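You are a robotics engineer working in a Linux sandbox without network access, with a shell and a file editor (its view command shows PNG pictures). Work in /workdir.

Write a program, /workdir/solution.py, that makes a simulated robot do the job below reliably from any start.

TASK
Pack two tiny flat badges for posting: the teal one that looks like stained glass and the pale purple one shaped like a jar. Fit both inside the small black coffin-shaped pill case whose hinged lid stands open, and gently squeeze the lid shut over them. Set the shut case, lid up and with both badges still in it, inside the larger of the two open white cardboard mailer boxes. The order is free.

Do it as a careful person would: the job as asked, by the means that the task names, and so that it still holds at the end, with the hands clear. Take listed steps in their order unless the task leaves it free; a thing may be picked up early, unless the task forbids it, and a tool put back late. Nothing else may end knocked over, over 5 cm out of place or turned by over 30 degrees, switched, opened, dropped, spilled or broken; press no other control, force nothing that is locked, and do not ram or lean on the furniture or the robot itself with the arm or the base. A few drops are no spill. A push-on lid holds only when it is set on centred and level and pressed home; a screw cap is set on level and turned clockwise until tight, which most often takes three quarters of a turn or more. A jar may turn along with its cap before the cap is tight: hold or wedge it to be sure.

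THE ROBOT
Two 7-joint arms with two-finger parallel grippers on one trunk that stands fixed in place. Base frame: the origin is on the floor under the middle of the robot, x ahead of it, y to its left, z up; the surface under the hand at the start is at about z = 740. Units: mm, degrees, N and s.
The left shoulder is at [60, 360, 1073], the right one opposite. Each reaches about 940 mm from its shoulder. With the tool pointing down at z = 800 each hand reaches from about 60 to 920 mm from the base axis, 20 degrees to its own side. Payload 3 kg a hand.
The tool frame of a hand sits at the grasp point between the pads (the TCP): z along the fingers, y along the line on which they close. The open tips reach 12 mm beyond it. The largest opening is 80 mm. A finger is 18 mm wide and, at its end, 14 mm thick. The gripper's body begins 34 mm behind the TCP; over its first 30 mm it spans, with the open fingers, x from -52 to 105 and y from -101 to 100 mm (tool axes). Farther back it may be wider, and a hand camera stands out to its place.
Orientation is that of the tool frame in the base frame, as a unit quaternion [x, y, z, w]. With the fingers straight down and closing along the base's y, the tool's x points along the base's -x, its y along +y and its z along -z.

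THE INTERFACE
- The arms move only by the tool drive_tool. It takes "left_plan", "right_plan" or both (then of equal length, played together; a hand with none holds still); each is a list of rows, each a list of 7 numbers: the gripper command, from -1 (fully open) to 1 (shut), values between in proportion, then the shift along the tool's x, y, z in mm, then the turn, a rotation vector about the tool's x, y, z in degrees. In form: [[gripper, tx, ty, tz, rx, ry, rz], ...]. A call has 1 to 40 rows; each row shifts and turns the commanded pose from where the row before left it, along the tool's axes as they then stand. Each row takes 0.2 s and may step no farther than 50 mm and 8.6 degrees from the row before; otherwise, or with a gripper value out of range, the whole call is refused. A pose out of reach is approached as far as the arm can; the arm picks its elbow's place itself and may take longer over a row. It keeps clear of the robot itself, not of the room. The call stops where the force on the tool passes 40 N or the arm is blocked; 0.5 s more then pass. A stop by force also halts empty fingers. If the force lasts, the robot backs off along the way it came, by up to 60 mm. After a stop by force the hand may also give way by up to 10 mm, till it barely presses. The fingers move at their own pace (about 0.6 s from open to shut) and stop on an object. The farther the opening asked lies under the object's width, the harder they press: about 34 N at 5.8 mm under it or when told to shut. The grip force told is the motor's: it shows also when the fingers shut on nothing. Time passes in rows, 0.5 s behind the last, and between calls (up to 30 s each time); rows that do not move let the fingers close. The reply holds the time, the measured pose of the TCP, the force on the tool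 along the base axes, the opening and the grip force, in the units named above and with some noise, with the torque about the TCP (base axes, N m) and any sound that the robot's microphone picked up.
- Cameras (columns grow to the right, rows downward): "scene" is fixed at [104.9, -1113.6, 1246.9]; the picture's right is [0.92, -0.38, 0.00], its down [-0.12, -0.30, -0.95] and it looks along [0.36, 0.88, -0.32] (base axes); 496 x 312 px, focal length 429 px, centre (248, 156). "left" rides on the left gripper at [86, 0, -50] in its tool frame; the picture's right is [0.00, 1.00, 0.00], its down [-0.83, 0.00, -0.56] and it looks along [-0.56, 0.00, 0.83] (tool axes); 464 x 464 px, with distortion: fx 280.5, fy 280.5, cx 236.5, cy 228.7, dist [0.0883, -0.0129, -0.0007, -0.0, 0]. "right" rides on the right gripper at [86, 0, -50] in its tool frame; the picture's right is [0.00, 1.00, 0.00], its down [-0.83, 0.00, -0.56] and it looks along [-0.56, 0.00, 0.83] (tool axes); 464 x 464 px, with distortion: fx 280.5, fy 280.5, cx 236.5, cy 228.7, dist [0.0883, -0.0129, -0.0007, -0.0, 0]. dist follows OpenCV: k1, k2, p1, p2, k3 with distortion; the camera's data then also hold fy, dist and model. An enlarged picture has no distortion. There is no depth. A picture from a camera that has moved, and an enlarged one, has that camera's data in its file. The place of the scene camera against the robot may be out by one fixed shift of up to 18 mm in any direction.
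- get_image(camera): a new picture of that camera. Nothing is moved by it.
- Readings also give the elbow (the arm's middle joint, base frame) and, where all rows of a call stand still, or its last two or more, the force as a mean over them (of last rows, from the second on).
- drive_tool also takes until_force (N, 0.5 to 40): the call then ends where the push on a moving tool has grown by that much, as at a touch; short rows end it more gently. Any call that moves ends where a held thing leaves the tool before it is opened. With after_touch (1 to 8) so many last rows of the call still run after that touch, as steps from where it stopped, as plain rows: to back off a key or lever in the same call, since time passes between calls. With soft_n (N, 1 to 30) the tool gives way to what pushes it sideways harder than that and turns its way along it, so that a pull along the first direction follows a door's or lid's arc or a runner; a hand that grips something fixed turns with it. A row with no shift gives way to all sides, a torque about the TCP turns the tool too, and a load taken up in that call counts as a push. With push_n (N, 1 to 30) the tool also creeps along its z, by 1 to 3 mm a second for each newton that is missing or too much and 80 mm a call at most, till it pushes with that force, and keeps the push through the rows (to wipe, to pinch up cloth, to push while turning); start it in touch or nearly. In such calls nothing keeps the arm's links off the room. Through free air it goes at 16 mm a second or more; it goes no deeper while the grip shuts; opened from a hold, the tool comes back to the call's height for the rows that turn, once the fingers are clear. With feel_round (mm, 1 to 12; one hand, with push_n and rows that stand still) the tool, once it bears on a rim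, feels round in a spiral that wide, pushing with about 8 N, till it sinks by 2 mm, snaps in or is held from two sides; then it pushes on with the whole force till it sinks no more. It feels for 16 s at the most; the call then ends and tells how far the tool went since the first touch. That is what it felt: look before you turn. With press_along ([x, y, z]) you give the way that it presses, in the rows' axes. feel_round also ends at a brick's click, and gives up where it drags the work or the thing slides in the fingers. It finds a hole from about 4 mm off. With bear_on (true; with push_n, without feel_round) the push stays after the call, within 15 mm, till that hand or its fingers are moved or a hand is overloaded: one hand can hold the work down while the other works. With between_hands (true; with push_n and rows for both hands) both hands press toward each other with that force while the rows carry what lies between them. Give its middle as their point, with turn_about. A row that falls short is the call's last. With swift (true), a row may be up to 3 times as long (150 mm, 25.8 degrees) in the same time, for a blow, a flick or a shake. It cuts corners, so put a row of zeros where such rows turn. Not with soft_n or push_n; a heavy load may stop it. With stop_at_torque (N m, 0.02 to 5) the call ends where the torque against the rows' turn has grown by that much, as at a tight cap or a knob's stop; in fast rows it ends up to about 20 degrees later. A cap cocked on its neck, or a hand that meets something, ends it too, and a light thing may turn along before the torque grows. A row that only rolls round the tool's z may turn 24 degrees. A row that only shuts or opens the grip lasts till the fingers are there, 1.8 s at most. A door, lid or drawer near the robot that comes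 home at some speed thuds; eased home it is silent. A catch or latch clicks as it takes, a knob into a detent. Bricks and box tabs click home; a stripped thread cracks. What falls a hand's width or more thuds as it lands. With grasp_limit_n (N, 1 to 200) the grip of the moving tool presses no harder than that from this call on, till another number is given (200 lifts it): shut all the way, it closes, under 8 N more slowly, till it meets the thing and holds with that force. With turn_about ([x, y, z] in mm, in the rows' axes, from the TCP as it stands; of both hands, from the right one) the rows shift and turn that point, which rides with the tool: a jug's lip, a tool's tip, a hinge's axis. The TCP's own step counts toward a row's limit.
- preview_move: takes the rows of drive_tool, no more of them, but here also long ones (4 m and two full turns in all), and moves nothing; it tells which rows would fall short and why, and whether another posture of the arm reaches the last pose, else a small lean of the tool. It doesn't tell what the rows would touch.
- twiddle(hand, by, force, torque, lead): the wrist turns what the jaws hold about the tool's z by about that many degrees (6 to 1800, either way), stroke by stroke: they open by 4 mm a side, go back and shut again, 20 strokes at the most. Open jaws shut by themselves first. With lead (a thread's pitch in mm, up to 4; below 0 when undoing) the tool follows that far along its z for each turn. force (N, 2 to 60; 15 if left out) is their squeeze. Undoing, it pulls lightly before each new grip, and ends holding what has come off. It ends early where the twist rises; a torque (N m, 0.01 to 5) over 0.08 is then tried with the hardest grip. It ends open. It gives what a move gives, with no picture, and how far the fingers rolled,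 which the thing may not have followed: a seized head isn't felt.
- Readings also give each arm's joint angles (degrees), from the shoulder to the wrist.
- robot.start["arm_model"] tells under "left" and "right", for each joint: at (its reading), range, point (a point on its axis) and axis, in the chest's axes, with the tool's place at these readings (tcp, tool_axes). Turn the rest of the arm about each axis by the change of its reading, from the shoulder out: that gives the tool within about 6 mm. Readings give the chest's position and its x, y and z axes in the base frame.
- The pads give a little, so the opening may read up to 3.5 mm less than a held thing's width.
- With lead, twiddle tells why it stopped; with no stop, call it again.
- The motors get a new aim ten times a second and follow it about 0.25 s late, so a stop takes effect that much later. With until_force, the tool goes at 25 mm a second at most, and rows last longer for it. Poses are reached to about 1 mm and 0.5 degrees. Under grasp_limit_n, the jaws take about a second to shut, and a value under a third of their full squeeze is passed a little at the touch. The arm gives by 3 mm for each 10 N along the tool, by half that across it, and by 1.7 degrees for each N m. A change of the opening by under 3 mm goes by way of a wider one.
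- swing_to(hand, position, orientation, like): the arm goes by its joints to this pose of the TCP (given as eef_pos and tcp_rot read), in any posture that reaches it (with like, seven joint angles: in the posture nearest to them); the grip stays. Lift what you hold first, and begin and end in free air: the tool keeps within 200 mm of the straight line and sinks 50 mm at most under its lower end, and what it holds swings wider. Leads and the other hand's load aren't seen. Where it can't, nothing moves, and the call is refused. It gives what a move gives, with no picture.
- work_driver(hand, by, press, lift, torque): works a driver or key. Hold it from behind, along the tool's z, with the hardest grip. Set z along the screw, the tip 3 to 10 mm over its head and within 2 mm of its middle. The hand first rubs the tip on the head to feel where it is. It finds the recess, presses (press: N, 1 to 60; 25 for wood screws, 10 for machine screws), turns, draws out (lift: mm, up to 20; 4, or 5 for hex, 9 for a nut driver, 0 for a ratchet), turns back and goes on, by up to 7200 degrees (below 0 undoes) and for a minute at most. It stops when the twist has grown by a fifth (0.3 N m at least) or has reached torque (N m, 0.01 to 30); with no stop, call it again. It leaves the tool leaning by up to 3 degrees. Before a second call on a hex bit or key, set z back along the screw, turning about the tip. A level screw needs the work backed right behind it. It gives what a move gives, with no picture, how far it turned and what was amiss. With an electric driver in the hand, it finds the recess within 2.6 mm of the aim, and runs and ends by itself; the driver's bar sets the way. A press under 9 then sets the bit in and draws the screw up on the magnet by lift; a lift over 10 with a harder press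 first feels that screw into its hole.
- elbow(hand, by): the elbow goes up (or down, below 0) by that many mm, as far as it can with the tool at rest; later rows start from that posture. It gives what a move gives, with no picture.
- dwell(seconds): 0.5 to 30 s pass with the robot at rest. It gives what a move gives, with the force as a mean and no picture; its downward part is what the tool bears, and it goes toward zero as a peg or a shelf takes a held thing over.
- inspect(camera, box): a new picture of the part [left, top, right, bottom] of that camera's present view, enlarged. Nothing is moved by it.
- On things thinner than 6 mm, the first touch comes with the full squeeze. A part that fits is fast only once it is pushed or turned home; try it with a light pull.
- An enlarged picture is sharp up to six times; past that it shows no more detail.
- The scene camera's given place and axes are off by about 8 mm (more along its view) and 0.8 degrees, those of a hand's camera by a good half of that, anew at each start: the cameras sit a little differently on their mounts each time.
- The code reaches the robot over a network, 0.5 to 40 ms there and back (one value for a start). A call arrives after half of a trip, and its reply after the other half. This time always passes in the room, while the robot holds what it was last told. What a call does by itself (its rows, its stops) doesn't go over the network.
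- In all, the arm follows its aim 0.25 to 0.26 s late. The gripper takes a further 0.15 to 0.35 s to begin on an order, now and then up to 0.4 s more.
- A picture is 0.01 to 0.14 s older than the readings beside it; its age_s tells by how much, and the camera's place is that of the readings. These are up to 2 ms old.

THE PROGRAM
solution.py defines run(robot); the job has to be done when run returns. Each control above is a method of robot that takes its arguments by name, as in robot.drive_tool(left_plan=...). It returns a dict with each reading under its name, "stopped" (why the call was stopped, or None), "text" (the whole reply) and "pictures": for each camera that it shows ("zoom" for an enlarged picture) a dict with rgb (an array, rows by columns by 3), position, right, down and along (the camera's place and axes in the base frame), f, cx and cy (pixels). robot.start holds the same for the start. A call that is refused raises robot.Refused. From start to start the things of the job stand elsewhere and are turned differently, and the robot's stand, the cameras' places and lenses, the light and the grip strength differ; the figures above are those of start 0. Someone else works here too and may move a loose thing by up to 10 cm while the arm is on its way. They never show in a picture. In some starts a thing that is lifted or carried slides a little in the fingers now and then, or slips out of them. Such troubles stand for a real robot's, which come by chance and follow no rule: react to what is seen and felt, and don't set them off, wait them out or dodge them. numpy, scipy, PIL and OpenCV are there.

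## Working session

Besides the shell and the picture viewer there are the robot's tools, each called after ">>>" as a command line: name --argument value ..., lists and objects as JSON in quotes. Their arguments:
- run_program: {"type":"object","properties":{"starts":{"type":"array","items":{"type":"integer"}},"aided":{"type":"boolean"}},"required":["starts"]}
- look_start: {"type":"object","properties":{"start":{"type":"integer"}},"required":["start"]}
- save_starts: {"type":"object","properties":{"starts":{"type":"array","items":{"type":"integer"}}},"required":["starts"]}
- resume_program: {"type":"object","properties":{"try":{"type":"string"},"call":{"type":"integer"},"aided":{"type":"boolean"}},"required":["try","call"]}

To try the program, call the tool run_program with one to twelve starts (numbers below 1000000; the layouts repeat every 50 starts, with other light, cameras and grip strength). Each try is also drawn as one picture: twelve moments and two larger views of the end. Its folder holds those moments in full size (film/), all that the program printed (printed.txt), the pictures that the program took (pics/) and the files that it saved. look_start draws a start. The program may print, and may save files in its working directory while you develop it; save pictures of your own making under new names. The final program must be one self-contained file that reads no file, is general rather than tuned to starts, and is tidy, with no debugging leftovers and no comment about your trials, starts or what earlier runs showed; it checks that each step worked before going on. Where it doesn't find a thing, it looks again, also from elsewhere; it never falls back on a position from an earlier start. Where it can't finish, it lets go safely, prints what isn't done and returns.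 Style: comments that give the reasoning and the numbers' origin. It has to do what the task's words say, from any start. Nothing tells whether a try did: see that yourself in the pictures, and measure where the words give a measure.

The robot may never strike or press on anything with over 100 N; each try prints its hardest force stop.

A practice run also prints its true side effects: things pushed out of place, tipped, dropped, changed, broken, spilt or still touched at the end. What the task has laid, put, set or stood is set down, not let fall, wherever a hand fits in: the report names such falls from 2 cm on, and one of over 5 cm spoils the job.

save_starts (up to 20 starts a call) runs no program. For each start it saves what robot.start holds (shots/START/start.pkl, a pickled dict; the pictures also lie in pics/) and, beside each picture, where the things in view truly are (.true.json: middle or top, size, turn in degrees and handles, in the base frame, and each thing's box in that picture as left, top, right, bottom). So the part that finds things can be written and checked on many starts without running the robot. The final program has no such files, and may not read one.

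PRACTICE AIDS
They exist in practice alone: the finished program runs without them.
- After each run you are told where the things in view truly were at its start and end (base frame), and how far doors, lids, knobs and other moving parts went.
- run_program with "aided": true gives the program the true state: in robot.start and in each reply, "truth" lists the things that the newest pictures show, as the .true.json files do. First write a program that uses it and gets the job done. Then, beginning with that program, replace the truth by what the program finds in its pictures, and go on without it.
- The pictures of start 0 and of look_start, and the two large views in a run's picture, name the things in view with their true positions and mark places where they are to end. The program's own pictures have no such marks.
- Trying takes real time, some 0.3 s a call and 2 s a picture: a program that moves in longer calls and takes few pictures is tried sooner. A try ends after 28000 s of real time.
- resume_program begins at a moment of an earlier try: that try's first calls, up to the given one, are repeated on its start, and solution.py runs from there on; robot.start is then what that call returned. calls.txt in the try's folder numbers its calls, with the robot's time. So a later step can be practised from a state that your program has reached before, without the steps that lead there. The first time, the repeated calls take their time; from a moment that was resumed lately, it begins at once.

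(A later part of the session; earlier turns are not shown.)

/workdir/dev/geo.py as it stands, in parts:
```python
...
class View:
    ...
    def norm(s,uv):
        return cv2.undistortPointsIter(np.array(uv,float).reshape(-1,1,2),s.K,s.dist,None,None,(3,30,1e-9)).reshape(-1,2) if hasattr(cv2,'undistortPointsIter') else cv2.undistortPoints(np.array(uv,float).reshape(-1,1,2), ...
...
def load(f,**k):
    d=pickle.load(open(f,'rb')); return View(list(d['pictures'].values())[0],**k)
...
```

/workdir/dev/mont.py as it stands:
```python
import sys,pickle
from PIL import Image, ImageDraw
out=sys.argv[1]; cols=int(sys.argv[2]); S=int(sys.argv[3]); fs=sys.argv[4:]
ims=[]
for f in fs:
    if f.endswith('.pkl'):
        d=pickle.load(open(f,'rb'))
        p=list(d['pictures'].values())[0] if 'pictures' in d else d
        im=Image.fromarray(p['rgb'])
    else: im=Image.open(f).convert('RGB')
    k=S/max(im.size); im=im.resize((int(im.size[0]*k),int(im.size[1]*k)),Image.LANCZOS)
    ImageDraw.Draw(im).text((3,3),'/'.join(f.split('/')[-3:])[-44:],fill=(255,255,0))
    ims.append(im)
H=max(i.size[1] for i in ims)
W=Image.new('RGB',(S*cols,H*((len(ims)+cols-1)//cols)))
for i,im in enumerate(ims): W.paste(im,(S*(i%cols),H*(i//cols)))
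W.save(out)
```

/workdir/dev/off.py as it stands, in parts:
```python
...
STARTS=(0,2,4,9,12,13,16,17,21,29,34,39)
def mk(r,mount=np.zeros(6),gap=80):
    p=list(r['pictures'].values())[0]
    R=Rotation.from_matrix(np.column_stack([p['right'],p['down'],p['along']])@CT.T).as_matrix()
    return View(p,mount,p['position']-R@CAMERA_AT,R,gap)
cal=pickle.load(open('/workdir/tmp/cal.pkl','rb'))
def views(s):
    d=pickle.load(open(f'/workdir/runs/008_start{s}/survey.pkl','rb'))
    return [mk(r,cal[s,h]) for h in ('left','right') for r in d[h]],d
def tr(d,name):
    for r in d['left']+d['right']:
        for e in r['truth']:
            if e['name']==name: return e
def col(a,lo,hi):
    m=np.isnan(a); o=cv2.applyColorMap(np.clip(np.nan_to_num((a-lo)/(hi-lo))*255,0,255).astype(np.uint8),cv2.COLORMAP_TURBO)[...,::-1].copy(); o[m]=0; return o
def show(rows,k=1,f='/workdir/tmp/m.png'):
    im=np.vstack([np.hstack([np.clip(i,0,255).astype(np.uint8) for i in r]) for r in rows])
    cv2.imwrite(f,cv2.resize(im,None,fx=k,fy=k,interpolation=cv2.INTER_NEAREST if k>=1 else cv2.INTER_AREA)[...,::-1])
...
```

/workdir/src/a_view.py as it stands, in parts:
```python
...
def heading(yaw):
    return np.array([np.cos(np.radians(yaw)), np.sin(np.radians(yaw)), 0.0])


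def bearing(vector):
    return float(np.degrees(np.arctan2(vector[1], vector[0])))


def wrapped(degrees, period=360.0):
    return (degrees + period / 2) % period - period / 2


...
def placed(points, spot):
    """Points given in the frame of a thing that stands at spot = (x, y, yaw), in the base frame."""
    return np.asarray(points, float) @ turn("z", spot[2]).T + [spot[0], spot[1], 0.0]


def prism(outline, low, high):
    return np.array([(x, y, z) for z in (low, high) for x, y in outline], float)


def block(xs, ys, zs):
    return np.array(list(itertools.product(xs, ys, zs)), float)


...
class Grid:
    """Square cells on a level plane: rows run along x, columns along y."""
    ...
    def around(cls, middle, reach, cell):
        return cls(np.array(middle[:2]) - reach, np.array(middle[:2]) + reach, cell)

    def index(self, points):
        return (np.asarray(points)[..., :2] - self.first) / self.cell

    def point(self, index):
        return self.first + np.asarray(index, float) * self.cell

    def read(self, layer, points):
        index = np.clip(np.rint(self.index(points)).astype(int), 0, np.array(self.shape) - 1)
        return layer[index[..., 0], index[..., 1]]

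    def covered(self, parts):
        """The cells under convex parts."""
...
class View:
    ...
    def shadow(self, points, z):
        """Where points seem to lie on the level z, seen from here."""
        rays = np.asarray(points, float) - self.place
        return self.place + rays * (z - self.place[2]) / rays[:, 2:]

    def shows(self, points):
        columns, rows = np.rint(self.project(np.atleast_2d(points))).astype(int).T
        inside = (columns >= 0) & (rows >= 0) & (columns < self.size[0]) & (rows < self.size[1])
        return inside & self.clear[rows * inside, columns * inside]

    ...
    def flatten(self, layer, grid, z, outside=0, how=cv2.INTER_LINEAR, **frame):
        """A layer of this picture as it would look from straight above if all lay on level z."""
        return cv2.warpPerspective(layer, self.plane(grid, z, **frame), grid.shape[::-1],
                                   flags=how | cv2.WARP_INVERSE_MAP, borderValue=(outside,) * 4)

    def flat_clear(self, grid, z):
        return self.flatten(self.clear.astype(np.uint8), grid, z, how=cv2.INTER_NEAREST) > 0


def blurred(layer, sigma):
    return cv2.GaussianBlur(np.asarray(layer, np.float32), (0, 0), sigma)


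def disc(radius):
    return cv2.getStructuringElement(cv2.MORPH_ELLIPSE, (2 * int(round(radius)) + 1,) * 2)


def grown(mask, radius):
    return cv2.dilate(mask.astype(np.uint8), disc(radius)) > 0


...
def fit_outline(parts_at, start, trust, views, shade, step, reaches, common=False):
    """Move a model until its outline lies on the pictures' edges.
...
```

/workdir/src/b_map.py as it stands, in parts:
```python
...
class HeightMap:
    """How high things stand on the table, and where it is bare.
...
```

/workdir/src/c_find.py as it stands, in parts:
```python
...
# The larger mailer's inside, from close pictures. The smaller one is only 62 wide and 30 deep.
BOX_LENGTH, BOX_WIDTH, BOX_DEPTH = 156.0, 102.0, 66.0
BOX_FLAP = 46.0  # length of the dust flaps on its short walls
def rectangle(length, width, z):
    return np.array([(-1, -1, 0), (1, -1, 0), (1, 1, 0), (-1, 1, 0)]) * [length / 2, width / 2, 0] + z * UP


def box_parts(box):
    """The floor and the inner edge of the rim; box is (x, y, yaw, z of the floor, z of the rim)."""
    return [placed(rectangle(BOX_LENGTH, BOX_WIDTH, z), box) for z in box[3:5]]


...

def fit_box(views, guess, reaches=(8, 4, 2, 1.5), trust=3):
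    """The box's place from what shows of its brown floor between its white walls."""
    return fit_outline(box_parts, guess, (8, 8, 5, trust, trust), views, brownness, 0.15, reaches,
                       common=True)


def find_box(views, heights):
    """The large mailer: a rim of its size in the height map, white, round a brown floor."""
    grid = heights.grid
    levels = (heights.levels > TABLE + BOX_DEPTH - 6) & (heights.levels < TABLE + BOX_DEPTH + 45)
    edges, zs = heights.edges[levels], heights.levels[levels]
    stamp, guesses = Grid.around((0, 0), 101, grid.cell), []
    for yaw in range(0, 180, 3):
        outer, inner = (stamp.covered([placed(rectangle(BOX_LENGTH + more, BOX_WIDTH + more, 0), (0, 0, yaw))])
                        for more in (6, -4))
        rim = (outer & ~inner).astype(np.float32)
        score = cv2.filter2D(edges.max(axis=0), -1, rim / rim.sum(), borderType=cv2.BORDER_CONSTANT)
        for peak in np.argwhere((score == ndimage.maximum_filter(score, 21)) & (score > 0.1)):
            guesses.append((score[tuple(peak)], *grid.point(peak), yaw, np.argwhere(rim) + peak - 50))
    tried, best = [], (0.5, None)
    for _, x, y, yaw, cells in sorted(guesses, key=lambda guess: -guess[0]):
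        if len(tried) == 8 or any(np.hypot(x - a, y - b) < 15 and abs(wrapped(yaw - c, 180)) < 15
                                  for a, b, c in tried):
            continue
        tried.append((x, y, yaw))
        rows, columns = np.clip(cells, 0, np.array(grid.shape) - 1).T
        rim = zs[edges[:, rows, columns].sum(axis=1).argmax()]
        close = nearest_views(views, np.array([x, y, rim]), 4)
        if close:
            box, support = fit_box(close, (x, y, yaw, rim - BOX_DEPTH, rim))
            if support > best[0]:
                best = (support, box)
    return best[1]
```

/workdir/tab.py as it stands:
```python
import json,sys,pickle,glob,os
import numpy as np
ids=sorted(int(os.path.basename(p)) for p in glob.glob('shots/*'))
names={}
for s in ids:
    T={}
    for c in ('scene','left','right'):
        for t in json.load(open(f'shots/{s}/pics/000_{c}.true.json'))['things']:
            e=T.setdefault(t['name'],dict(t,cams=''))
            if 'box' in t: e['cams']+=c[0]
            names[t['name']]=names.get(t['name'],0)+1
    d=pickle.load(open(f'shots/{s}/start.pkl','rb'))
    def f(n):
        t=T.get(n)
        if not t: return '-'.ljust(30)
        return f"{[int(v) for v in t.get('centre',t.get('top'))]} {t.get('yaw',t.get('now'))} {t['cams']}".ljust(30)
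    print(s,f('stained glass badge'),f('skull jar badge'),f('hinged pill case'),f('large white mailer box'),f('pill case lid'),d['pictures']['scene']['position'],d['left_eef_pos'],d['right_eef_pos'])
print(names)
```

View /workdir/tmp/m.png

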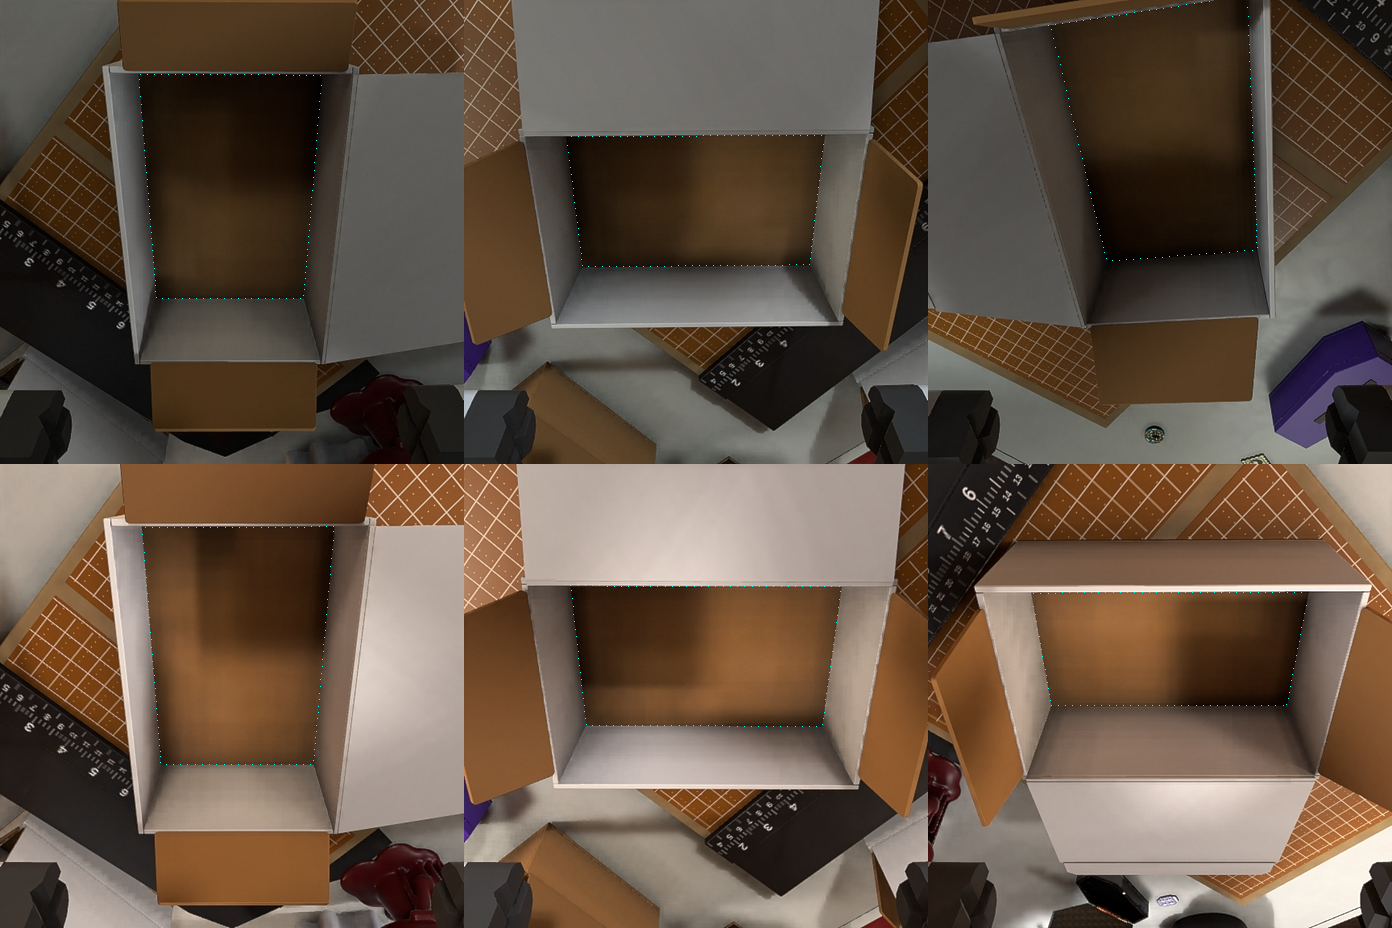

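```bash
cd /workdir && python3 - <<'E'
s=open('src/c_find.py').read()
s=s.replace("BOX_LENGTH, BOX_WIDTH, BOX_DEPTH = 156.0, 102.0, 66.0","BOX_LENGTH, BOX_WIDTH, BOX_DEPTH = 155.5, 103.7, 66.0")
s=s.replace('''    """The floor and the inner edge of the rim; box is (x, y, yaw, z of the floor, z of the rim)."""
    return [placed(rectangle(BOX_LENGTH, BOX_WIDTH, z), box) for z in box[3:5]]''','''    """The floor and the inner edge of the rim; box is (x, y, yaw of its length, z of its floor)."""
    return [placed(rectangle(BOX_LENGTH, BOX_WIDTH, box[3] + up), box) for up in (0, BOX_DEPTH)]''')
s=s.replace('''def fit_box(views, guess, reaches=(8, 4, 2, 1.5), trust=3):''','''def fit_box(views, guess, reaches=(8, 4, 2, 1.5)):''')
s=s.replace('''    return fit_outline(box_parts, guess, (8, 8, 5, trust, trust), views, brownness, 0.15, reaches,
                       common=True)''','''    return fit_outline(box_parts, guess, (8, 8, 5, 1), views, brownness, 0.15, reaches, common=True)''')
s=s.replace("(x, y, yaw, rim - BOX_DEPTH, rim)","(x, y, yaw, rim - BOX_DEPTH)")
s+='''

# ---------------------------------------------------------------- the badges

TEAL, JAR = "teal badge", "jar badge"
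BADGE_THICKNESS = {TEAL: 3.0, JAR: 2.0}
BADGE_LENGTH, BADGE_WIDTH = 24.0, 19.0  # of both; one is an oval, the other an octagon


def badge_kind(colours):
    """Which badge these colours show, given as logarithms over the colour of the table."""
    red, green, blue = colours.T
    teal = np.mean((green - red > 0.12) & (blue - red > 0.06))
    orange = np.mean(red - blue > 0.25)
    violet = np.mean((blue - green > 0.06) & (np.abs(red - green) < 0.6 * (blue - green)))
    if teal > 0.15 and orange > 0.02 and colours.mean() < -0.1:
        return TEAL
    return JAR if violet > 0.35 and orange < 0.1 else None


def badge_spots(view, grid, floor=TABLE):
    """Each patch of a badge's size that stands out from its surroundings: (kind, (x, y, yaw))."""
    cell, level = grid.cell, floor + 1.3
    flat, clear = view.flatten(view.rgb, grid, level), view.flat_clear(grid, level)
    ground = cv2.medianBlur(flat, 2 * int(24 / cell) + 1)
    colours = np.log((blurred(flat, 0.5 / cell) + 15) / (ground.astype(np.float32) + 15))
    light = colours.mean(axis=2)
    # Shadows change the brightness but hardly the tint, so the tint counts for more.
    odd = np.hypot(light / 0.3, np.abs(colours - light[..., None]).max(axis=2) / 0.045) > 1
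    odd = ndimage.binary_fill_holes(cv2.morphologyEx((odd & clear).astype(np.uint8), cv2.MORPH_CLOSE,
                                                     disc(1.0 / cell)))
    odd = cv2.morphologyEx(odd.astype(np.uint8), cv2.MORPH_OPEN, disc(4.0 / cell))
    count, labels, stats, _ = cv2.connectedComponentsWithStats(odd)
    cut_off = set(labels[grown(~clear, 2)])
    spots = []
    for label in range(1, count):
        if label in cut_off or not 240 < stats[label, cv2.CC_STAT_AREA] * cell ** 2 < 600:
            continue
        patch = labels == label
        points = grid.point(np.argwhere(patch))
        middle = points.mean(axis=0)
        # Seen at a slant, the badge's side makes it longer toward the camera.
        slant = (middle - view.place[:2]) / (view.place[2] - floor) * 2.5
        spread = np.cov(points.T) - 2.6 * np.outer(slant, slant) / max(np.linalg.norm(slant), 1e-6)
        sizes, ways = np.linalg.eigh(spread)
        width, length = 4 * np.sqrt(np.abs(sizes))
        if abs(length - BADGE_LENGTH - 1) < 5 and abs(width - BADGE_WIDTH - 1) < 4.5:
            spots.append((badge_kind(colours[patch]), np.r_[middle, bearing(ways[:, 1])]))
    return spots
'''
open('src/c_find.py','w').write(s)
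E
cat > dev/t7.py <<'E'
exec(open('/workdir/dev/off.py').read())
G=Grid((240,-600),(960,420),1.0)
for s in STARTS:
    V,d=views(s); t=time.time(); L=[e for v in V for e in badge_spots(v,G)]; out=f'{s} {time.time()-t:.1f}s '
    used=set()
    for k,n in ((TEAL,'stained glass badge'),(JAR,'skull jar badge')):
        T=tr(d,n); c=np.array(T['centre'][:2]); vis=sum(v.shows(np.r_[c,741]+block((-15,15),(-15,15),[0])).all() for v in V)
        m=[i for i,e in enumerate(L) if np.linalg.norm(e[1][:2]-c)<6]; used|=set(m)
        E=np.array([np.r_[L[i][1][:2]-c,wrapped(L[i][1][2]-T['yaw'],180)] for i in m])
        out+=f"| {k[:4]} vis {vis} seg {len(m)} ok {sum(L[i][0]==k for i in m)} med {np.median(E,0)} sd {E.std(0)} "
    print(out,'other',len(L)-len(used),[(L[i][0],np.round(L[i][1][:2])) for i in range(len(L)) if i not in used and L[i][0]])
E
python3 dev/t7.py
```

```text
0 2.1s | teal vis 6 seg 6 ok 5 med [ 0.03  0.34 13.47] sd [0.29 0.18 2.99] | jar  vis 7 seg 7 ok 7 med [  0.28  -0.47 -12.47] sd [0.46 0.84 3.26]  other 11 [('jar badge', array([890., -44.]))]
2 2.0s | teal vis 6 seg 7 ok 7 med [ 0.4  -0.45 -0.92] sd [0.31 0.65 3.94] | jar  vis 6 seg 7 ok 7 med [  0.72  -0.91 -15.41] sd [0.24 0.57 3.33]  other 8 []
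4 2.0s | teal vis 5 seg 0 ok 0 med nan sd nan | jar  vis 8 seg 7 ok 7 med [  0.47  -0.63 -12.8 ] sd [0.23 0.88 1.76]  other 14 []
9 2.1s | teal vis 5 seg 5 ok 4 med [ 0.56  0.79 12.89] sd [0.47 0.3  2.11] | jar  vis 11 seg 11 ok 11 med [  0.07   0.76 -12.91] sd [0.3  0.24 2.18]  other 9 [('jar badge', array([940.,   3.]))]
12 2.0s | teal vis 7 seg 7 ok 7 med [-0.17  0.92 20.36] sd [0.34 0.4  4.99] | jar  vis 12 seg 12 ok 12 med [ -0.14  -0.66 -15.46] sd [0.3  0.41 2.91]  other 9 [('jar badge', array([ 692., -422.]))]
13 2.0s | teal vis 7 seg 7 ok 7 med [ 1.27  0.63 12.9 ] sd [0.07 0.24 2.81] | jar  vis 10 seg 11 ok 11 med [  0.79   0.08 -16.15] sd [0.7  0.26 3.88]  other 5 []
16 2.0s | teal vis 6 seg 5 ok 5 med [ 0.81 -0.24 -2.23] sd [0.11 0.22 8.  ] | jar  vis 11 seg 11 ok 11 med [  0.82  -0.95 -16.44] sd [0.5  0.4  3.08]  other 11 []
17 2.0s | teal vis 7 seg 7 ok 7 med [-0.05 -0.04 16.94] sd [0.46 0.29 4.31] | jar  vis 6 seg 6 ok 6 med [ -0.33  -0.52 -15.04] sd [0.32 0.93 2.46]  other 10 [('jar badge', array([ 819., -248.]))]
21 2.0s | teal vis 6 seg 6 ok 5 med [0.9  0.22 9.03] sd [0.47 0.89 2.99] | jar  vis 7 seg 7 ok 7 med [  0.28  -0.06 -14.21] sd [0.51 0.95 2.18]  other 7 [('jar badge', array([878., 128.]))]
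29 2.0s | teal vis 5 seg 6 ok 6 med [ 0.33 -0.64  7.48] sd [0.38 0.43 3.35] | jar  vis 11 seg 11 ok 11 med [ -0.49  -0.93 -12.45] sd [0.2  0.37 3.15]  other 12 [('jar badge', array([890., -44.]))]
34 1.9s | teal vis 4 seg 4 ok 1 med [0.72 0.67 7.13] sd [0.14 0.2  6.36] | jar  vis 8 seg 7 ok 7 med [  0.07  -0.34 -12.63] sd [0.45 0.15 3.34]  other 6 [('jar badge', array([944., -97.]))]
39 2.0s | teal vis 4 seg 4 ok 3 med [-0.19  1.48  9.62] sd [0.48 0.28 0.91] | jar  vis 13 seg 9 ok 9 med [ -0.19   0.28 -13.9 ] sd [0.52 0.56 3.26]  other 7 []
```

```bash
cd /workdir && cat > dev/t8.py <<'E'
exec(open('/workdir/dev/off.py').read())
G=Grid((240,-600),(960,420),1.0)
def badge_kind(c):
    r,g,b=c.T; return np.array([c.mean(),(g-r).mean(),(b-g).mean(),(r-b).std()])
F={TEAL:[],JAR:[],None:[]}
for s in STARTS:
    V,d=views(s); L=[e for v in V for e in badge_spots(v,G)]
    C={k:np.array(tr(d,n)['centre'][:2]) for k,n in ((TEAL,'stained glass badge'),(JAR,'skull jar badge'))}
    for f,p in L:
        k=[k for k in C if np.linalg.norm(p[:2]-C[k])<6]; F[k[0] if k else None].append(np.r_[f,p[:2]-np.array(tr(d,'large white mailer box')['top'][:2])+[700,-161]])
for k in (TEAL,JAR): print(k,np.percentile(np.array(F[k])[:,:4],[0,5,50,95,100],axis=0).round(3).T)
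O=np.array(F[None]); print(O[(O[:,1]>0.0)|(O[:,2]>0.04)])
V,d=views(4); c=np.array(tr(d,'stained glass badge')['centre']); g=Grid.around(c,60,.5); R=[]
for v in [v for v in V if v.shows(c)][:4]:
    flat=v.flatten(v.rgb,g,741.3); ground=cv2.medianBlur(flat,97)
    colours = np.log((blurred(flat, 1) + 15) / (ground.astype(np.float32) + 15)); light=colours.mean(2)
    odd = np.hypot(light / 0.3, np.abs(colours - light[..., None]).max(axis=2) / 0.045)
    R.append([flat,ground,col(odd,0,2)])
show(R)
E
python3 dev/t8.py
```

```text
teal badge [[-0.54 -0.54 -0.48 -0.43 -0.37]
 [ 0.02  0.03  0.04  0.07  0.08]
 [-0.11 -0.1  -0.08 -0.06 -0.04]
 [ 0.11  0.12  0.17  0.21  0.24]]
jar badge [[-0.19 -0.17 -0.12 -0.04 -0.02]
 [-0.02 -0.02 -0.01 -0.    0.  ]
 [ 0.1   0.11  0.13  0.14  0.15]
 [ 0.03  0.03  0.04  0.04  0.05]]
[[   0.24    0.04    0.02    0.01  258.01  -74.74]
 [   0.5     0.01   -0.      0.03  766.38  152.71]
 [   0.48    0.     -0.      0.02  765.99  152.63]
 [  -0.16    0.01    0.02    0.03  930.09   91.11]
 [  -0.2     0.07    0.11    0.12  890.14  -44.13]
 [  -0.07   -0.08    0.05    0.15  806.72   92.05]
 [   0.5     0.01   -0.      0.03  764.97  152.42]
 [   0.49    0.01   -0.      0.03  765.41  152.86]
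 [   0.5     0.01   -0.01    0.03  765.87  151.97]
 [  -0.02    0.02   -0.01    0.1   244.83 -148.81]
 [   0.12    0.14    0.15    0.11  425.71  -26.89]
 [   0.12    0.15    0.16    0.1   447.86   -5.53]
 [  -1.36    0.     -0.01    0.06  950.16  183.03]
 [   0.54    0.02   -0.      0.03  765.91  152.99]
 [   0.54    0.01   -0.      0.03  765.95  153.48]
 [   0.21    0.04    0.04    0.03  948.82  190.68]
 [   0.11    0.14    0.16    0.11  425.46  -26.84]
 [   0.13    0.15    0.17    0.11  448.54   -4.77]
 [   0.15    0.16    0.16    0.1   421.22  -28.36]
 [   0.14    0.17    0.16    0.11  450.41   -1.95]
 [   0.54    0.02    0.02    0.04  513.68   95.13]
 [   0.45    0.01    0.      0.03  765.09  152.36]
 [  -0.19    0.07    0.11    0.08  890.02  -47.19]
 [   0.26    0.29   -0.06    0.12  848.15   84.3 ]
 [  -0.33   -0.2     0.48    0.15  591.59 -421.98]
 [   0.26    0.     -0.02    0.03  617.64 -505.84]
 [   0.13    0.03   -0.      0.08  233.77  187.44]
 [   0.19    0.24   -0.06    0.11  850.88   86.33]
 [   0.49    0.01   -0.      0.03  764.82  151.99]
 [   0.24    0.01   -0.02    0.04  625.57 -509.21]
 [   0.26    0.04    0.03    0.02  703.43  244.78]
 [   0.25    0.05    0.02    0.01  198.99  -70.98]
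 [   0.45    0.01    0.      0.03  768.05  151.12]
 [   0.41    0.03    0.01    0.01  447.89   59.91]
 [   0.37    0.01    0.01    0.01  448.12   61.47]
 [   0.11    0.05    0.04    0.04  900.92 -293.52]
 [   0.27    0.01   -0.02    0.03  615.52 -507.64]
 [   0.21    0.26   -0.07    0.11  850.6    85.99]
 [   0.49    0.01    0.      0.03  766.62  152.72]
 [   0.07    0.13    0.19    0.19  719.31 -248.16]
 [   0.24    0.     -0.01    0.04  618.43 -506.54]
 [  -0.2     0.08    0.11    0.07  888.11  -46.58]
 [   0.29    0.02   -0.01    0.07  628.84 -496.12]
 [   0.29    0.01   -0.01    0.04  628.13 -503.12]
 [   0.3     0.     -0.01    0.05  616.22 -504.42]
 [  -0.22    0.01    0.04    0.06  827.72   77.89]
 [   0.02    0.01    0.01    0.12  938.84   99.7 ]
 [   0.5     0.01    0.      0.03  766.44  152.34]
 [  -0.22    0.08    0.12    0.09  889.65  -44.48]
 [   0.42    0.     -0.      0.03  766.07  152.59]
 [   0.43    0.     -0.      0.03  766.53  152.35]
 [   0.42    0.     -0.      0.03  766.29  152.49]
 [  -0.19    0.08    0.12    0.1   893.66  -46.78]
 [   0.21    0.04    0.03    0.01  147.91  -25.79]
 [   0.54    0.01   -0.      0.04  764.69  152.86]
 [   0.51    0.01    0.      0.03  765.53  153.26]
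 [  -0.24    0.06    0.04    0.06  203.36  100.4 ]
 [   0.35    0.03   -0.01    0.02  623.58 -512.16]
 [  -0.18    0.07    0.05    0.06  295.38 -151.21]]
```

View /workdir/tmp/m.png

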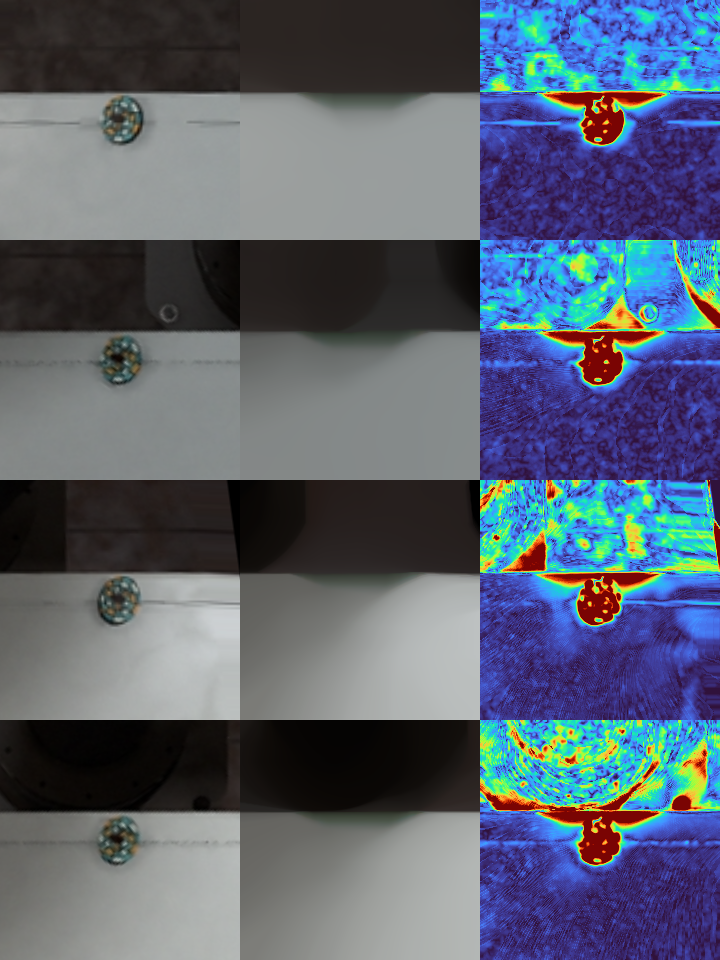

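```bash
cd /workdir && python3 - <<'E'
s=open('src/c_find.py').read()
s=s[:s.index('TEAL, JAR = "teal badge"')]+'''TEAL, JAR = "teal badge", "jar badge"
# Both are 24 long and 19 wide: one an oval 3 thick, the other an octagon 2 thick.
BADGE_THICKNESS = {TEAL: 3.0, JAR: 2.0}
BADGE_OUTLINE = {
    TEAL: [heading(angle)[:2] * (12, 9.5) for angle in range(0, 360, 20)],
    JAR: [(12, 6), (7, 9.5), (-7, 9.5), (-12, 6), (-12, -6), (-7, -9.5), (7, -9.5), (12, -6)],
}
# Their colours against the table's, as logarithms, and by how much light and camera change them:
# brightness, green over red, blue over green, and the scatter of red over blue. The last is large
# for the teal badge's teal and orange panes, the third for the jar's lavender.
BADGE_COLOUR = {TEAL: ((-0.50, 0.06, -0.08, 0.24), (0.30, 0.08, 0.08, 0.17)),
                JAR: ((-0.10, -0.01, 0.14, 0.05), (0.30, 0.05, 0.08, 0.06))}


def badge_corners(kind, badge):
    """badge is (x, y, yaw of its length, z of what it lies on)."""
    return placed(prism(BADGE_OUTLINE[kind], badge[3], badge[3] + BADGE_THICKNESS[kind]), badge)


def log_colours(view, grid, z):
    return np.log(blurred(view.flatten(view.rgb, grid, z), 0.5 / grid.cell) + 15)


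def unlikeness(kind, colours, cell):
    """How far the 16 mm disc round each cell is from a badge's colours; under 1 it may be one."""
    weights = disc(8 / cell) / disc(8 / cell).sum()
    red, green, blue = cv2.split(cv2.filter2D(colours, -1, weights))
    square = cv2.filter2D((colours[..., 0] - colours[..., 2]) ** 2, -1, weights)
    scatter = np.sqrt(np.maximum(square - (red - blue) ** 2, 0))
    usual, leeway = BADGE_COLOUR[kind]
    seen = np.dstack([(red + green + blue) / 3, green - red, blue - green, scatter])
    return np.sqrt((((seen - usual) / leeway) ** 4).sum(axis=2))


def match_badge(view, kind, near, floor):
    """The badge's place within 8 mm of near, from its silhouette against the ground round it,
    and how cleanly it stands out (1 at best)."""
    cell, reach, half = 0.5, 8, 20
    grid, stamp = Grid.around(near, reach + half, cell), Grid.around(near, half, cell)
    colours = log_colours(view, grid, floor + 1)
    radius = np.linalg.norm(grid.point(np.indices(grid.shape).transpose(1, 2, 0)) - near[:2], axis=2)
    around = colours[(radius > 16) & (radius < 22)]
    light = around.mean(axis=1)
    colours -= np.median(around[light >= np.percentile(light, 30)], axis=0)
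    light = colours.mean(axis=2)
    # Shadows change the brightness but hardly the tint, so the tint counts for more.
    odd = np.hypot(light / 0.35, np.abs(colours - light[..., None]).max(axis=2) / 0.045) > 1
    odd = cv2.morphologyEx(odd.astype(np.uint8), cv2.MORPH_CLOSE, disc(1.5 / cell))
    odd = blurred(odd, 1.0 / cell)
    best = (-np.inf, None)
    for yaw in range(0, 180, 5):
        corners = badge_corners(kind, (near[0], near[1], yaw, floor))
        inside = stamp.covered([view.shadow(corners, floor + 1)])
        ring = grown(inside, 4 / cell) & ~inside
        pattern = (inside / inside.sum() - ring / ring.sum()).astype(np.float32)
        score = cv2.matchTemplate(odd, pattern, cv2.TM_CCORR)
        if score.max() > best[0]:
            shift = np.array(np.unravel_index(score.argmax(), score.shape)) * cell - reach
            best = (score.max(), np.r_[near[:2] + shift, yaw, floor])
    return best[1], best[0]


def find_badge(views, kind, near=None, reach=150, floor=TABLE):
    """Where most of the pictures show this badge, anywhere or within reach of near; else None."""
    cell = 1.0
    grid = Grid((240, -600), (900, 420), cell) if near is None else Grid.around(near, reach + 30, cell)
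    sightings = []
    for view in views:
        ground = cv2.medianBlur(view.flatten(view.rgb, grid, floor + 1), 61).astype(np.float32)
        unlike = unlikeness(kind, log_colours(view, grid, floor + 1) - np.log(ground + 15), cell)
        unlike[grown(~view.flat_clear(grid, floor), 13)] = np.inf
        labels, count = ndimage.label(unlike < 1.3)
        patches = sorted(range(1, count + 1), key=lambda label: -np.sum(labels == label))
        for centre in ndimage.center_of_mass(unlike < 1.3, labels, patches[:4]):
            badge, score = match_badge(view, kind, grid.point(centre), floor)
            if score > 0.5 and grid.read(unlike, badge) < 1.3:
                sightings.append(np.r_[badge, score])
    if not sightings:
        return None
    sightings = np.array(sightings)
    together = np.linalg.norm(sightings[:, None, :2] - sightings[:, :2], axis=2) < 4
    group = sightings[together[np.argmax(together @ sightings[:, 4])]]
    if len(group) < min(2, len(views)):
        return None
    yaw = np.angle(np.exp(2j * np.radians(group[:, 2])).sum(), deg=True) / 2
    return np.r_[np.median(group[:, :2], axis=0), yaw, floor]
'''
open('src/c_find.py','w').write(s)
E
cat > dev/t7.py <<'E'
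exec(open('/workdir/dev/off.py').read())
for s in STARTS:
    V,d=views(s); t=time.time(); out=f'{s} '
    for k,n in ((TEAL,'stained glass badge'),(JAR,'skull jar badge')):
        T=tr(d,n); c=np.array(T['centre'][:2]); vis=[v for v in V if v.shows(np.r_[c,741]+block((-15,15),(-15,15),[0])).all()]
        b=find_badge(V,k); one=[find_badge([v],k) for v in V]; ok=[e for e in one if e is not None and np.linalg.norm(e[:2]-c)<4]
        M=[match_badge(v,k,c+[2,-2],740) for v in vis]; E=np.array([np.r_[m[:2]-c,wrapped(m[2]-T['yaw'],180),sc] for m,sc in M])
        out+=f"| {k[:4]} {b[:2]-c} {wrapped(b[2]-T['yaw'],180):.0f} vis {len(vis)} ok {len(ok)} false {sum(e is not None for e in one)-len(ok)} sd {E[:,:3].std(0)} sc {E[:,3].min():.2f} {np.median(E[:,3]):.2f}"
    print(out,f'{time.time()-t:.1f}s')
L=lambda f,m,gap=80: mk(pickle.load(open(f,'rb')),m,gap)
for f,m,k in (('runs/006_start0/a.pkl',cal[0,'right'],TEAL),('runs/006_start0/az.pkl',cal[0,'right'],TEAL)):
    v=L(f,m); print(find_badge([v],k))
m1=np.array([2.65,-3.12,-10.99,-0.39,0.06,-0.11])
for n in ('j0','j1','j1z'): print(find_badge([L(f'runs/005_start1/{n}.pkl',m1)],JAR))
print([ (e['centre'],e['yaw']) for f in ('runs/006_start0/a.pkl','runs/005_start1/j0.pkl') for e in pickle.load(open(f,'rb')).get('truth',[]) if 'badge' in e['name']])
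E
python3 dev/t7.py
```

```text
0 | teal [-0.33  0.3 ] 12 vis 6 ok 6 false 0 sd [0.34 0.34 2.89] sc 0.77 0.78| jar  [ 0.18 -0.33] -18 vis 7 ok 7 false 0 sd [0.44 0.76 5.15] sc 0.70 0.74 33.3s
2 | teal [ 0.5  -0.27] 1 vis 6 ok 7 false 0 sd [0.24 0.61 3.73] sc 0.77 0.78| jar  [ 0.97 -0.82] -21 vis 6 ok 6 false 0 sd [0.25 0.55 9.75] sc 0.67 0.74 34.6s
4 | teal [ 1.88 -0.47] -45 vis 5 ok 5 false 0 sd [ 0.6   1.28 28.88] sc 0.66 0.67| jar  [ 0.33 -0.67] -19 vis 8 ok 7 false 0 sd [0.3  0.98 3.  ] sc 0.61 0.74 33.3s
9 | teal [0.35 0.67] 12 vis 5 ok 5 false 0 sd [0.4  0.37 6.78] sc 0.78 0.79| jar  [-0.41  0.68] -12 vis 11 ok 11 false 0 sd [0.39 0.24 8.08] sc 0.71 0.73 33.1s
12 | teal [-0.3   0.87] 20 vis 7 ok 7 false 0 sd [0.35 0.45 6.23] sc 0.76 0.79| jar  [ 0.   -0.48] -12 vis 12 ok 12 false 1 sd [0.3  0.34 7.99] sc 0.71 0.72 29.7s
13 | teal [1.28 0.64] 11 vis 7 ok 7 false 0 sd [0.25 0.27 5.35] sc 0.76 0.78| jar  [0.74 0.23] -20 vis 10 ok 11 false 0 sd [0.66 0.33 7.81] sc 0.49 0.73 27.6s
16 | teal [ 0.89 -0.32] -1 vis 6 ok 5 false 0 sd [ 0.24  0.5  26.99] sc 0.25 0.77| jar  [ 0.76 -0.77] -18 vis 11 ok 10 false 0 sd [0.42 0.24 9.38] sc 0.71 0.73 28.6s
17 | teal [-0.08 -0.05] 10 vis 7 ok 7 false 0 sd [0.32 0.44 3.78] sc 0.76 0.79| jar  [-0.58 -0.42] -17 vis 6 ok 6 false 0 sd [0.34 0.91 3.73] sc 0.67 0.73 27.4s
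21 | teal [1.14 0.51] 12 vis 6 ok 6 false 0 sd [0.47 0.69 1.86] sc 0.78 0.80| jar  [0.21 0.11] -16 vis 7 ok 7 false 0 sd [0.53 0.65 8.75] sc 0.68 0.72 26.6s
29 | teal [ 0.32 -0.47] 6 vis 5 ok 7 false 0 sd [0.37 0.68 2.  ] sc 0.78 0.79| jar  [-0.5  -0.86] -16 vis 11 ok 11 false 0 sd [0.31 0.29 4.9 ] sc 0.69 0.71 26.5s
34 | teal [0.49 0.41] 6 vis 4 ok 4 false 0 sd [0.   0.35 5.59] sc 0.76 0.79| jar  [-0.03 -0.13] -20 vis 8 ok 6 false 0 sd [0.3  0.22 6.82] sc 0.59 0.73 26.5s
39 | teal [-0.25  1.55] 10 vis 4 ok 4 false 0 sd [0.41 0.22 4.15] sc 0.79 0.79| jar  [-0.6   0.28] -17 vis 13 ok 12 false 0 sd [0.8  0.55 5.19] sc 0.53 0.75 26.8s
[ 461.88 -344.73   35.    740.  ]
None
[352.24 -71.8   80.   740.  ]
[353.18 -72.64  85.   740.  ]
None
[([462.0, -345.0, 741.0], -150.0), ([500.0, -450.0, 741.0], -90.0), ([395.0, -326.0, 741.0], -151.0), ([357.0, -74.0, 741.0], 102.0)]
```

```bash
cd /workdir && python3 - <<'E'
s=open('src/c_find.py').read()
old=s[s.index("def match_badge("):s.index("def find_badge(")]
new='''def measure_badge(view, near, floor):
    """The place of the badge within 8 mm of near, from the patch that differs from the ground
    round it, and how cleanly it stands out (1 at best)."""
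    cell = 0.5
    grid = Grid.around(near, 28, cell)
    points = grid.point(np.indices(grid.shape).transpose(1, 2, 0))
    radius = np.linalg.norm(points - near[:2], axis=2)
    colours = log_colours(view, grid, floor + 1.2)
    around = colours[(radius > 16) & (radius < 22)]
    light = around.mean(axis=1)
    colours -= np.median(around[light >= np.percentile(light, 30)], axis=0)
    light = colours.mean(axis=2)
    # Shadows change the brightness but hardly the tint, so the tint counts for more.
    odd = np.hypot(light / 0.35, np.abs(colours - light[..., None]).max(axis=2) / 0.045) > 1
    odd = cv2.morphologyEx(odd.astype(np.uint8), cv2.MORPH_CLOSE, disc(1.5 / cell))
    inside, ring = radius < 10.5, (radius > 13) & (radius < 17)
    score = cv2.filter2D(odd.astype(np.float32), -1, inside / inside.sum() - ring / ring.sum())
    score = blurred(score, 1 / cell) * (radius < 8)
    middle = points[np.unravel_index(score.argmax(), score.shape)]
    patch = points[ndimage.binary_fill_holes(odd & (np.linalg.norm(points - middle, axis=2) < 14.5))]
    if len(patch) < 10:
        return np.r_[middle, 0, floor], 0.0
    # Seen at a slant, the badge's 2.5 mm side adds to its length toward the camera.
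    slant = (middle - view.place[:2]) / (view.place[2] - floor) * 2.5
    spread = np.cov(patch.T) - 2.6 * np.outer(slant, slant) / max(np.linalg.norm(slant), 1e-6)
    return np.r_[patch.mean(axis=0), bearing(np.linalg.eigh(spread)[1][:, 1]), floor], score.max()


'''
s=s.replace(old,new)
s=s.replace("""    cell = 1.0
    grid = Grid((240, -600), (900, 420), cell) if near is None else Grid.around(near, reach + 30, cell)
""","""    cell = 2.0
    grid = HeightMap.grid if near is None else Grid.around(near, reach + 30, cell)
""")
s=s.replace("floor + 1), 61)","floor + 1), 31)").replace("floor), 13)] = np.inf","floor), 12 / cell)] = np.inf")
s=s.replace("match_badge(view, kind, grid.point(centre), floor)","measure_badge(view, grid.point(centre), floor)")
old=s[s.index("BADGE_OUTLINE = {"):s.index("# Their colours")]
s=s.replace(old,"")
old=s[s.index("def badge_corners"):s.index("def log_colours")]
s=s.replace(old,"")
open('src/c_find.py','w').write(s)
E
sed -i 's/match_badge(v,k,c/measure_badge(v,c/' dev/t7.py; python3 dev/t7.py
```

```text
0 | teal [-0.16  0.34] 12 vis 6 ok 6 false 0 sd [0.19 0.16 1.43] sc 0.89 0.93| jar  [ 0.04 -0.36] -13 vis 7 ok 7 false 0 sd [0.43 0.75 2.16] sc 0.85 0.87 5.1s
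2 | teal [ 0.38 -0.26] 2 vis 6 ok 7 false 0 sd [0.18 0.48 3.52] sc 0.92 0.93| jar  [ 0.68 -0.86] -12 vis 6 ok 6 false 0 sd [0.22 0.48 2.97] sc 0.85 0.89 5.0s
4 | teal [ 0.11 -0.47] 3 vis 5 ok 5 false 0 sd [0.2  0.95 3.34] sc 0.79 0.81| jar  [ 0.49 -0.57] -13 vis 8 ok 7 false 0 sd [0.27 1.02 0.92] sc 0.75 0.87 4.8s
9 | teal [0.3  0.66] 13 vis 5 ok 5 false 0 sd [0.32 0.19 2.73] sc 0.93 0.94| jar  [-0.03  0.76] -15 vis 11 ok 11 false 0 sd [0.32 0.2  2.31] sc 0.85 0.86 5.0s
12 | teal [-0.18  0.71] 19 vis 7 ok 7 false 0 sd [0.19 0.3  3.53] sc 0.92 0.93| jar  [-0.1  -0.52] -14 vis 12 ok 12 false 0 sd [0.24 0.29 2.49] sc 0.85 0.86 4.9s
13 | teal [1.47 0.52] 11 vis 7 ok 7 false 0 sd [0.14 0.22 1.37] sc 0.92 0.93| jar  [0.88 0.18] -16 vis 10 ok 11 false 1 sd [0.63 0.53 2.78] sc 0.58 0.87 4.8s
16 | teal [ 0.95 -0.25] -0 vis 6 ok 5 false 0 sd [ 0.35  0.83 28.02] sc 0.26 0.94| jar  [ 0.71 -0.87] -15 vis 11 ok 9 false 1 sd [0.45 0.31 2.95] sc 0.86 0.88 5.0s
17 | teal [0.08 0.03] 12 vis 7 ok 7 false 0 sd [0.32 0.23 2.05] sc 0.92 0.94| jar  [-0.38 -0.4 ] -15 vis 6 ok 6 false 2 sd [0.25 0.86 1.37] sc 0.85 0.87 5.2s
21 | teal [1.01 0.25] 9 vis 6 ok 6 false 0 sd [0.43 0.67 2.72] sc 0.91 0.91| jar  [ 0.19 -0.06] -14 vis 7 ok 7 false 0 sd [0.47 0.78 1.62] sc 0.85 0.86 5.4s
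29 | teal [ 0.32 -0.63] 6 vis 5 ok 7 false 0 sd [0.4  0.5  1.55] sc 0.93 0.95| jar  [-0.42 -0.94] -15 vis 11 ok 11 false 0 sd [0.22 0.32 3.62] sc 0.85 0.86 5.5s
34 | teal [0.6  0.46] 6 vis 4 ok 4 false 0 sd [0.13 0.13 2.49] sc 0.91 0.93| jar  [ 0.09 -0.11] -14 vis 8 ok 6 false 0 sd [0.39 0.06 2.32] sc 0.73 0.88 5.0s
39 | teal [-0.15  1.31] 9 vis 4 ok 4 false 0 sd [0.32 0.19 1.82] sc 0.91 0.92| jar  [-0.79  0.2 ] -16 vis 13 ok 12 false 0 sd [0.88 0.5  4.77] sc 0.60 0.88 5.3s
None
None
[352.67 -71.37  88.09 740.  ]
[353.32 -72.44  88.22 740.  ]
None
[([462.0, -345.0, 741.0], -150.0), ([500.0, -450.0, 741.0], -90.0), ([395.0, -326.0, 741.0], -151.0), ([357.0, -74.0, 741.0], 102.0)]
```

```bash
cd /workdir && python3 - <<'E'
s=open('src/c_find.py').read()
s=s.replace('''    return np.log(blurred(view.flatten(view.rgb, grid, z), 0.5 / grid.cell) + 15)
''','''    """The picture laid on the level z, smoothed so that near and far pictures come out alike."""
    scale = (view.place[2] - z) / view.lens[0, 0]
    return np.log(view.flatten(blurred(view.rgb, 0.5 * grid.cell / scale), grid, z) + 15)
''')
open('src/c_find.py','w').write(s)
E
cat > dev/t8.py <<'E'
exec(open('/workdir/dev/off.py').read())
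def feat(v,c):
    g=Grid.around(c,61,2.); col_=log_colours(v,g,741)-np.log(cv2.medianBlur(v.flatten(v.rgb,g,741),31).astype(np.float32)+15)
    r,gr,b=col_[26:35,26:35][disc(4)>0].T; return np.array([(r+gr+b).mean()/3,(gr-r).mean(),(b-gr).mean(),(r-b).std()])
F={TEAL:[],JAR:[]}
for s in STARTS:
    V,d=views(s)
    for k,n in ((TEAL,'stained glass badge'),(JAR,'skull jar badge')):
        c=np.array(tr(d,n)['centre'][:2]); F[k]+=[feat(v,c) for v in V if v.shows(np.r_[c,741]+block((-15,15),(-15,15),[0])).all()]
for k in F: print(k,np.percentile(F[k],[0,5,50,95,100],axis=0).round(3).T)
L=lambda f,m,gap=80: mk(pickle.load(open(f,'rb')),m,gap)
m1=np.array([2.65,-3.12,-10.99,-0.39,0.06,-0.11])
print(feat(L('runs/006_start0/a.pkl',cal[0,'right']),(462,-345)),feat(L('runs/005_start1/j1.pkl',m1),(353.3,-72.4)))
E
python3 dev/t8.py
```

```text
teal badge [[-0.62 -0.61 -0.55 -0.42  0.2 ]
 [ 0.    0.01  0.03  0.06  0.06]
 [-0.13 -0.12 -0.09 -0.06  0.  ]
 [ 0.03  0.1   0.14  0.19  0.23]]
jar badge [[-0.15 -0.14 -0.1  -0.01  0.06]
 [-0.02 -0.02 -0.01  0.    0.  ]
 [ 0.07  0.11  0.14  0.15  0.16]
 [ 0.01  0.02  0.03  0.04  0.04]]
[-0.55  0.07 -0.13  0.2 ] [-0.06  0.    0.16  0.04]
```

```bash
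cd /workdir && python3 - <<'E'
s=open('src/c_find.py').read()
old=s[s.index("BADGE_COLOUR = "):s.index("def log_colours")]
s=s.replace(old,'''BADGE_COLOUR = {TEAL: ((-0.52, 0.04, -0.095, 0.17), (0.28, 0.06, 0.07, 0.11)),
                JAR: ((-0.09, -0.01, 0.14, 0.035), (0.25, 0.04, 0.06, 0.04))}


''')
open('src/c_find.py','w').write(s)
E
python3 dev/t7.py | cut -c1-170 | tail -n 10; python3 tab.py | head -40 | python3 -c "
import sys,re,collections
print(collections.Counter(re.findall(r'\[(\d+), (-\d+), 762\]',sys.stdin.read())))"
cat > dev/t9.py <<'E'
exec(open('/workdir/dev/off.py').read())
m1=np.array([2.65,-3.12,-10.99,-0.39,0.06,-0.11])
print(open('runs/005_start1/solution.py').read().split('def run')[1][-1300:])
E
python3 dev/t9.py; python3 dev/mont.py tmp/m.png 3 464 runs/005_start1/h{0,1,2,3,4}z.pkl
```

```text
21 | teal [1.01 0.19] 9 vis 6 ok 6 false 0 sd [0.42 0.65 2.29] sc 0.91 0.92| jar  [ 0.44 -0.12] -14 vis 7 ok 7 false 0 sd [0.49 0.76 1.71] sc 0.86 0.87 5.8s
29 | teal [ 0.27 -0.57] 5 vis 5 ok 7 false 0 sd [0.43 0.43 1.55] sc 0.94 0.95| jar  [-0.38 -0.85] -15 vis 11 ok 11 false 0 sd [0.23 0.3  2.65] sc 0.85 0.86 5.6s
34 | teal [0.59 0.42] 6 vis 4 ok 4 false 0 sd [0.11 0.14 2.77] sc 0.91 0.93| jar  [ 0.2  -0.11] -14 vis 8 ok 7 false 0 sd [0.39 0.05 2.42] sc 0.75 0.88 5.4s
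39 | teal [-0.13  1.26] 8 vis 4 ok 4 false 0 sd [0.32 0.15 1.92] sc 0.91 0.92| jar  [-0.86  0.19] -16 vis 13 ok 13 false 0 sd [0.92 0.49 5.09] sc 0.60 0.88 5.1s
[ 462.35 -344.34   35.04  740.  ]
[ 462.12 -344.43   35.31  740.  ]
[352.67 -71.44  88.6  740.  ]
[353.29 -72.61  88.17 740.  ]
None
[([462.0, -345.0, 741.0], -150.0), ([500.0, -450.0, 741.0], -90.0), ([395.0, -326.0, 741.0], -151.0), ([357.0, -74.0, 741.0], 102.0)]
Counter({('700', '-161'): 7, ('800', '-161'): 6, ('750', '-161'): 5, ('750', '-111'): 4, ('750', '-211'): 3, ('800', '-211'): 3, ('700', '-211'): 2, ('750', '-160'): 2, ('700', '-111'): 2, ('800', '-111'): 2, ('750', '-210'): 1, ('800', '-160'): 1})
wb'))
    zoom(b,'left','h1',[500,-100,1000],130)
    b.go('right',[500,-100,950],down(-90),g=0.5); settle()
    pickle.dump(b.last,open('st2.pkl','wb'))
    zoom(b,'left','h2',[500,-100,1000],130)
    zoom(b,'left','h3',[500,-100,960],45)
    b.go('right',[500,-100,950],down(0),g=0.5); settle()
    pickle.dump(b.last,open('st3.pkl','wb'))
    zoom(b,'left','h4',[500,-100,960],45)
    b.go('left',[500,300,1050],down(0))
    cam_at('right',[400,-70,1000]); r=b.pic('right','j0'); j=T(r,'skull jar badge'); print(j)
    cam_at('right',[j['centre'][0],j['centre'][1],900]); zoom(b,'right','j1',j['centre'],20)
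    b.go('right',[650,-200,1050],down(0,0))
    b.go('right',[780,-200,1000],down(0,0)); settle(); r=b.pic('right','b0'); print(r['truth'])
    cam_at('left',[540,60,1000]); r=b.pic('left','c0'); c=T(r,'hinged pill case'); print(c,T(r,'pill case lid'))
    c=np.array(c['centre'])
    cam_at('left',[c[0],c[1],950]); r=zoom(b,'left','c1',c,60); print(T(r,'hinged pill case'),T(r,'pill case lid'))
    b.go('left',[c[0]-20,c[1],900],down(0,0));settle(); zoom(b,'left','c2',c,60)
    b.go('left',[c[0],c[1]+20,900],down(-90,0));settle(); zoom(b,'left','c3',c,60)
    b.go('left',[c[0],c[1]-20,900],down(0,0))
    b.go('left',[c[0],c[1]-20,900],down(90,0));settle(); zoom(b,'left','c4',c,60)
```

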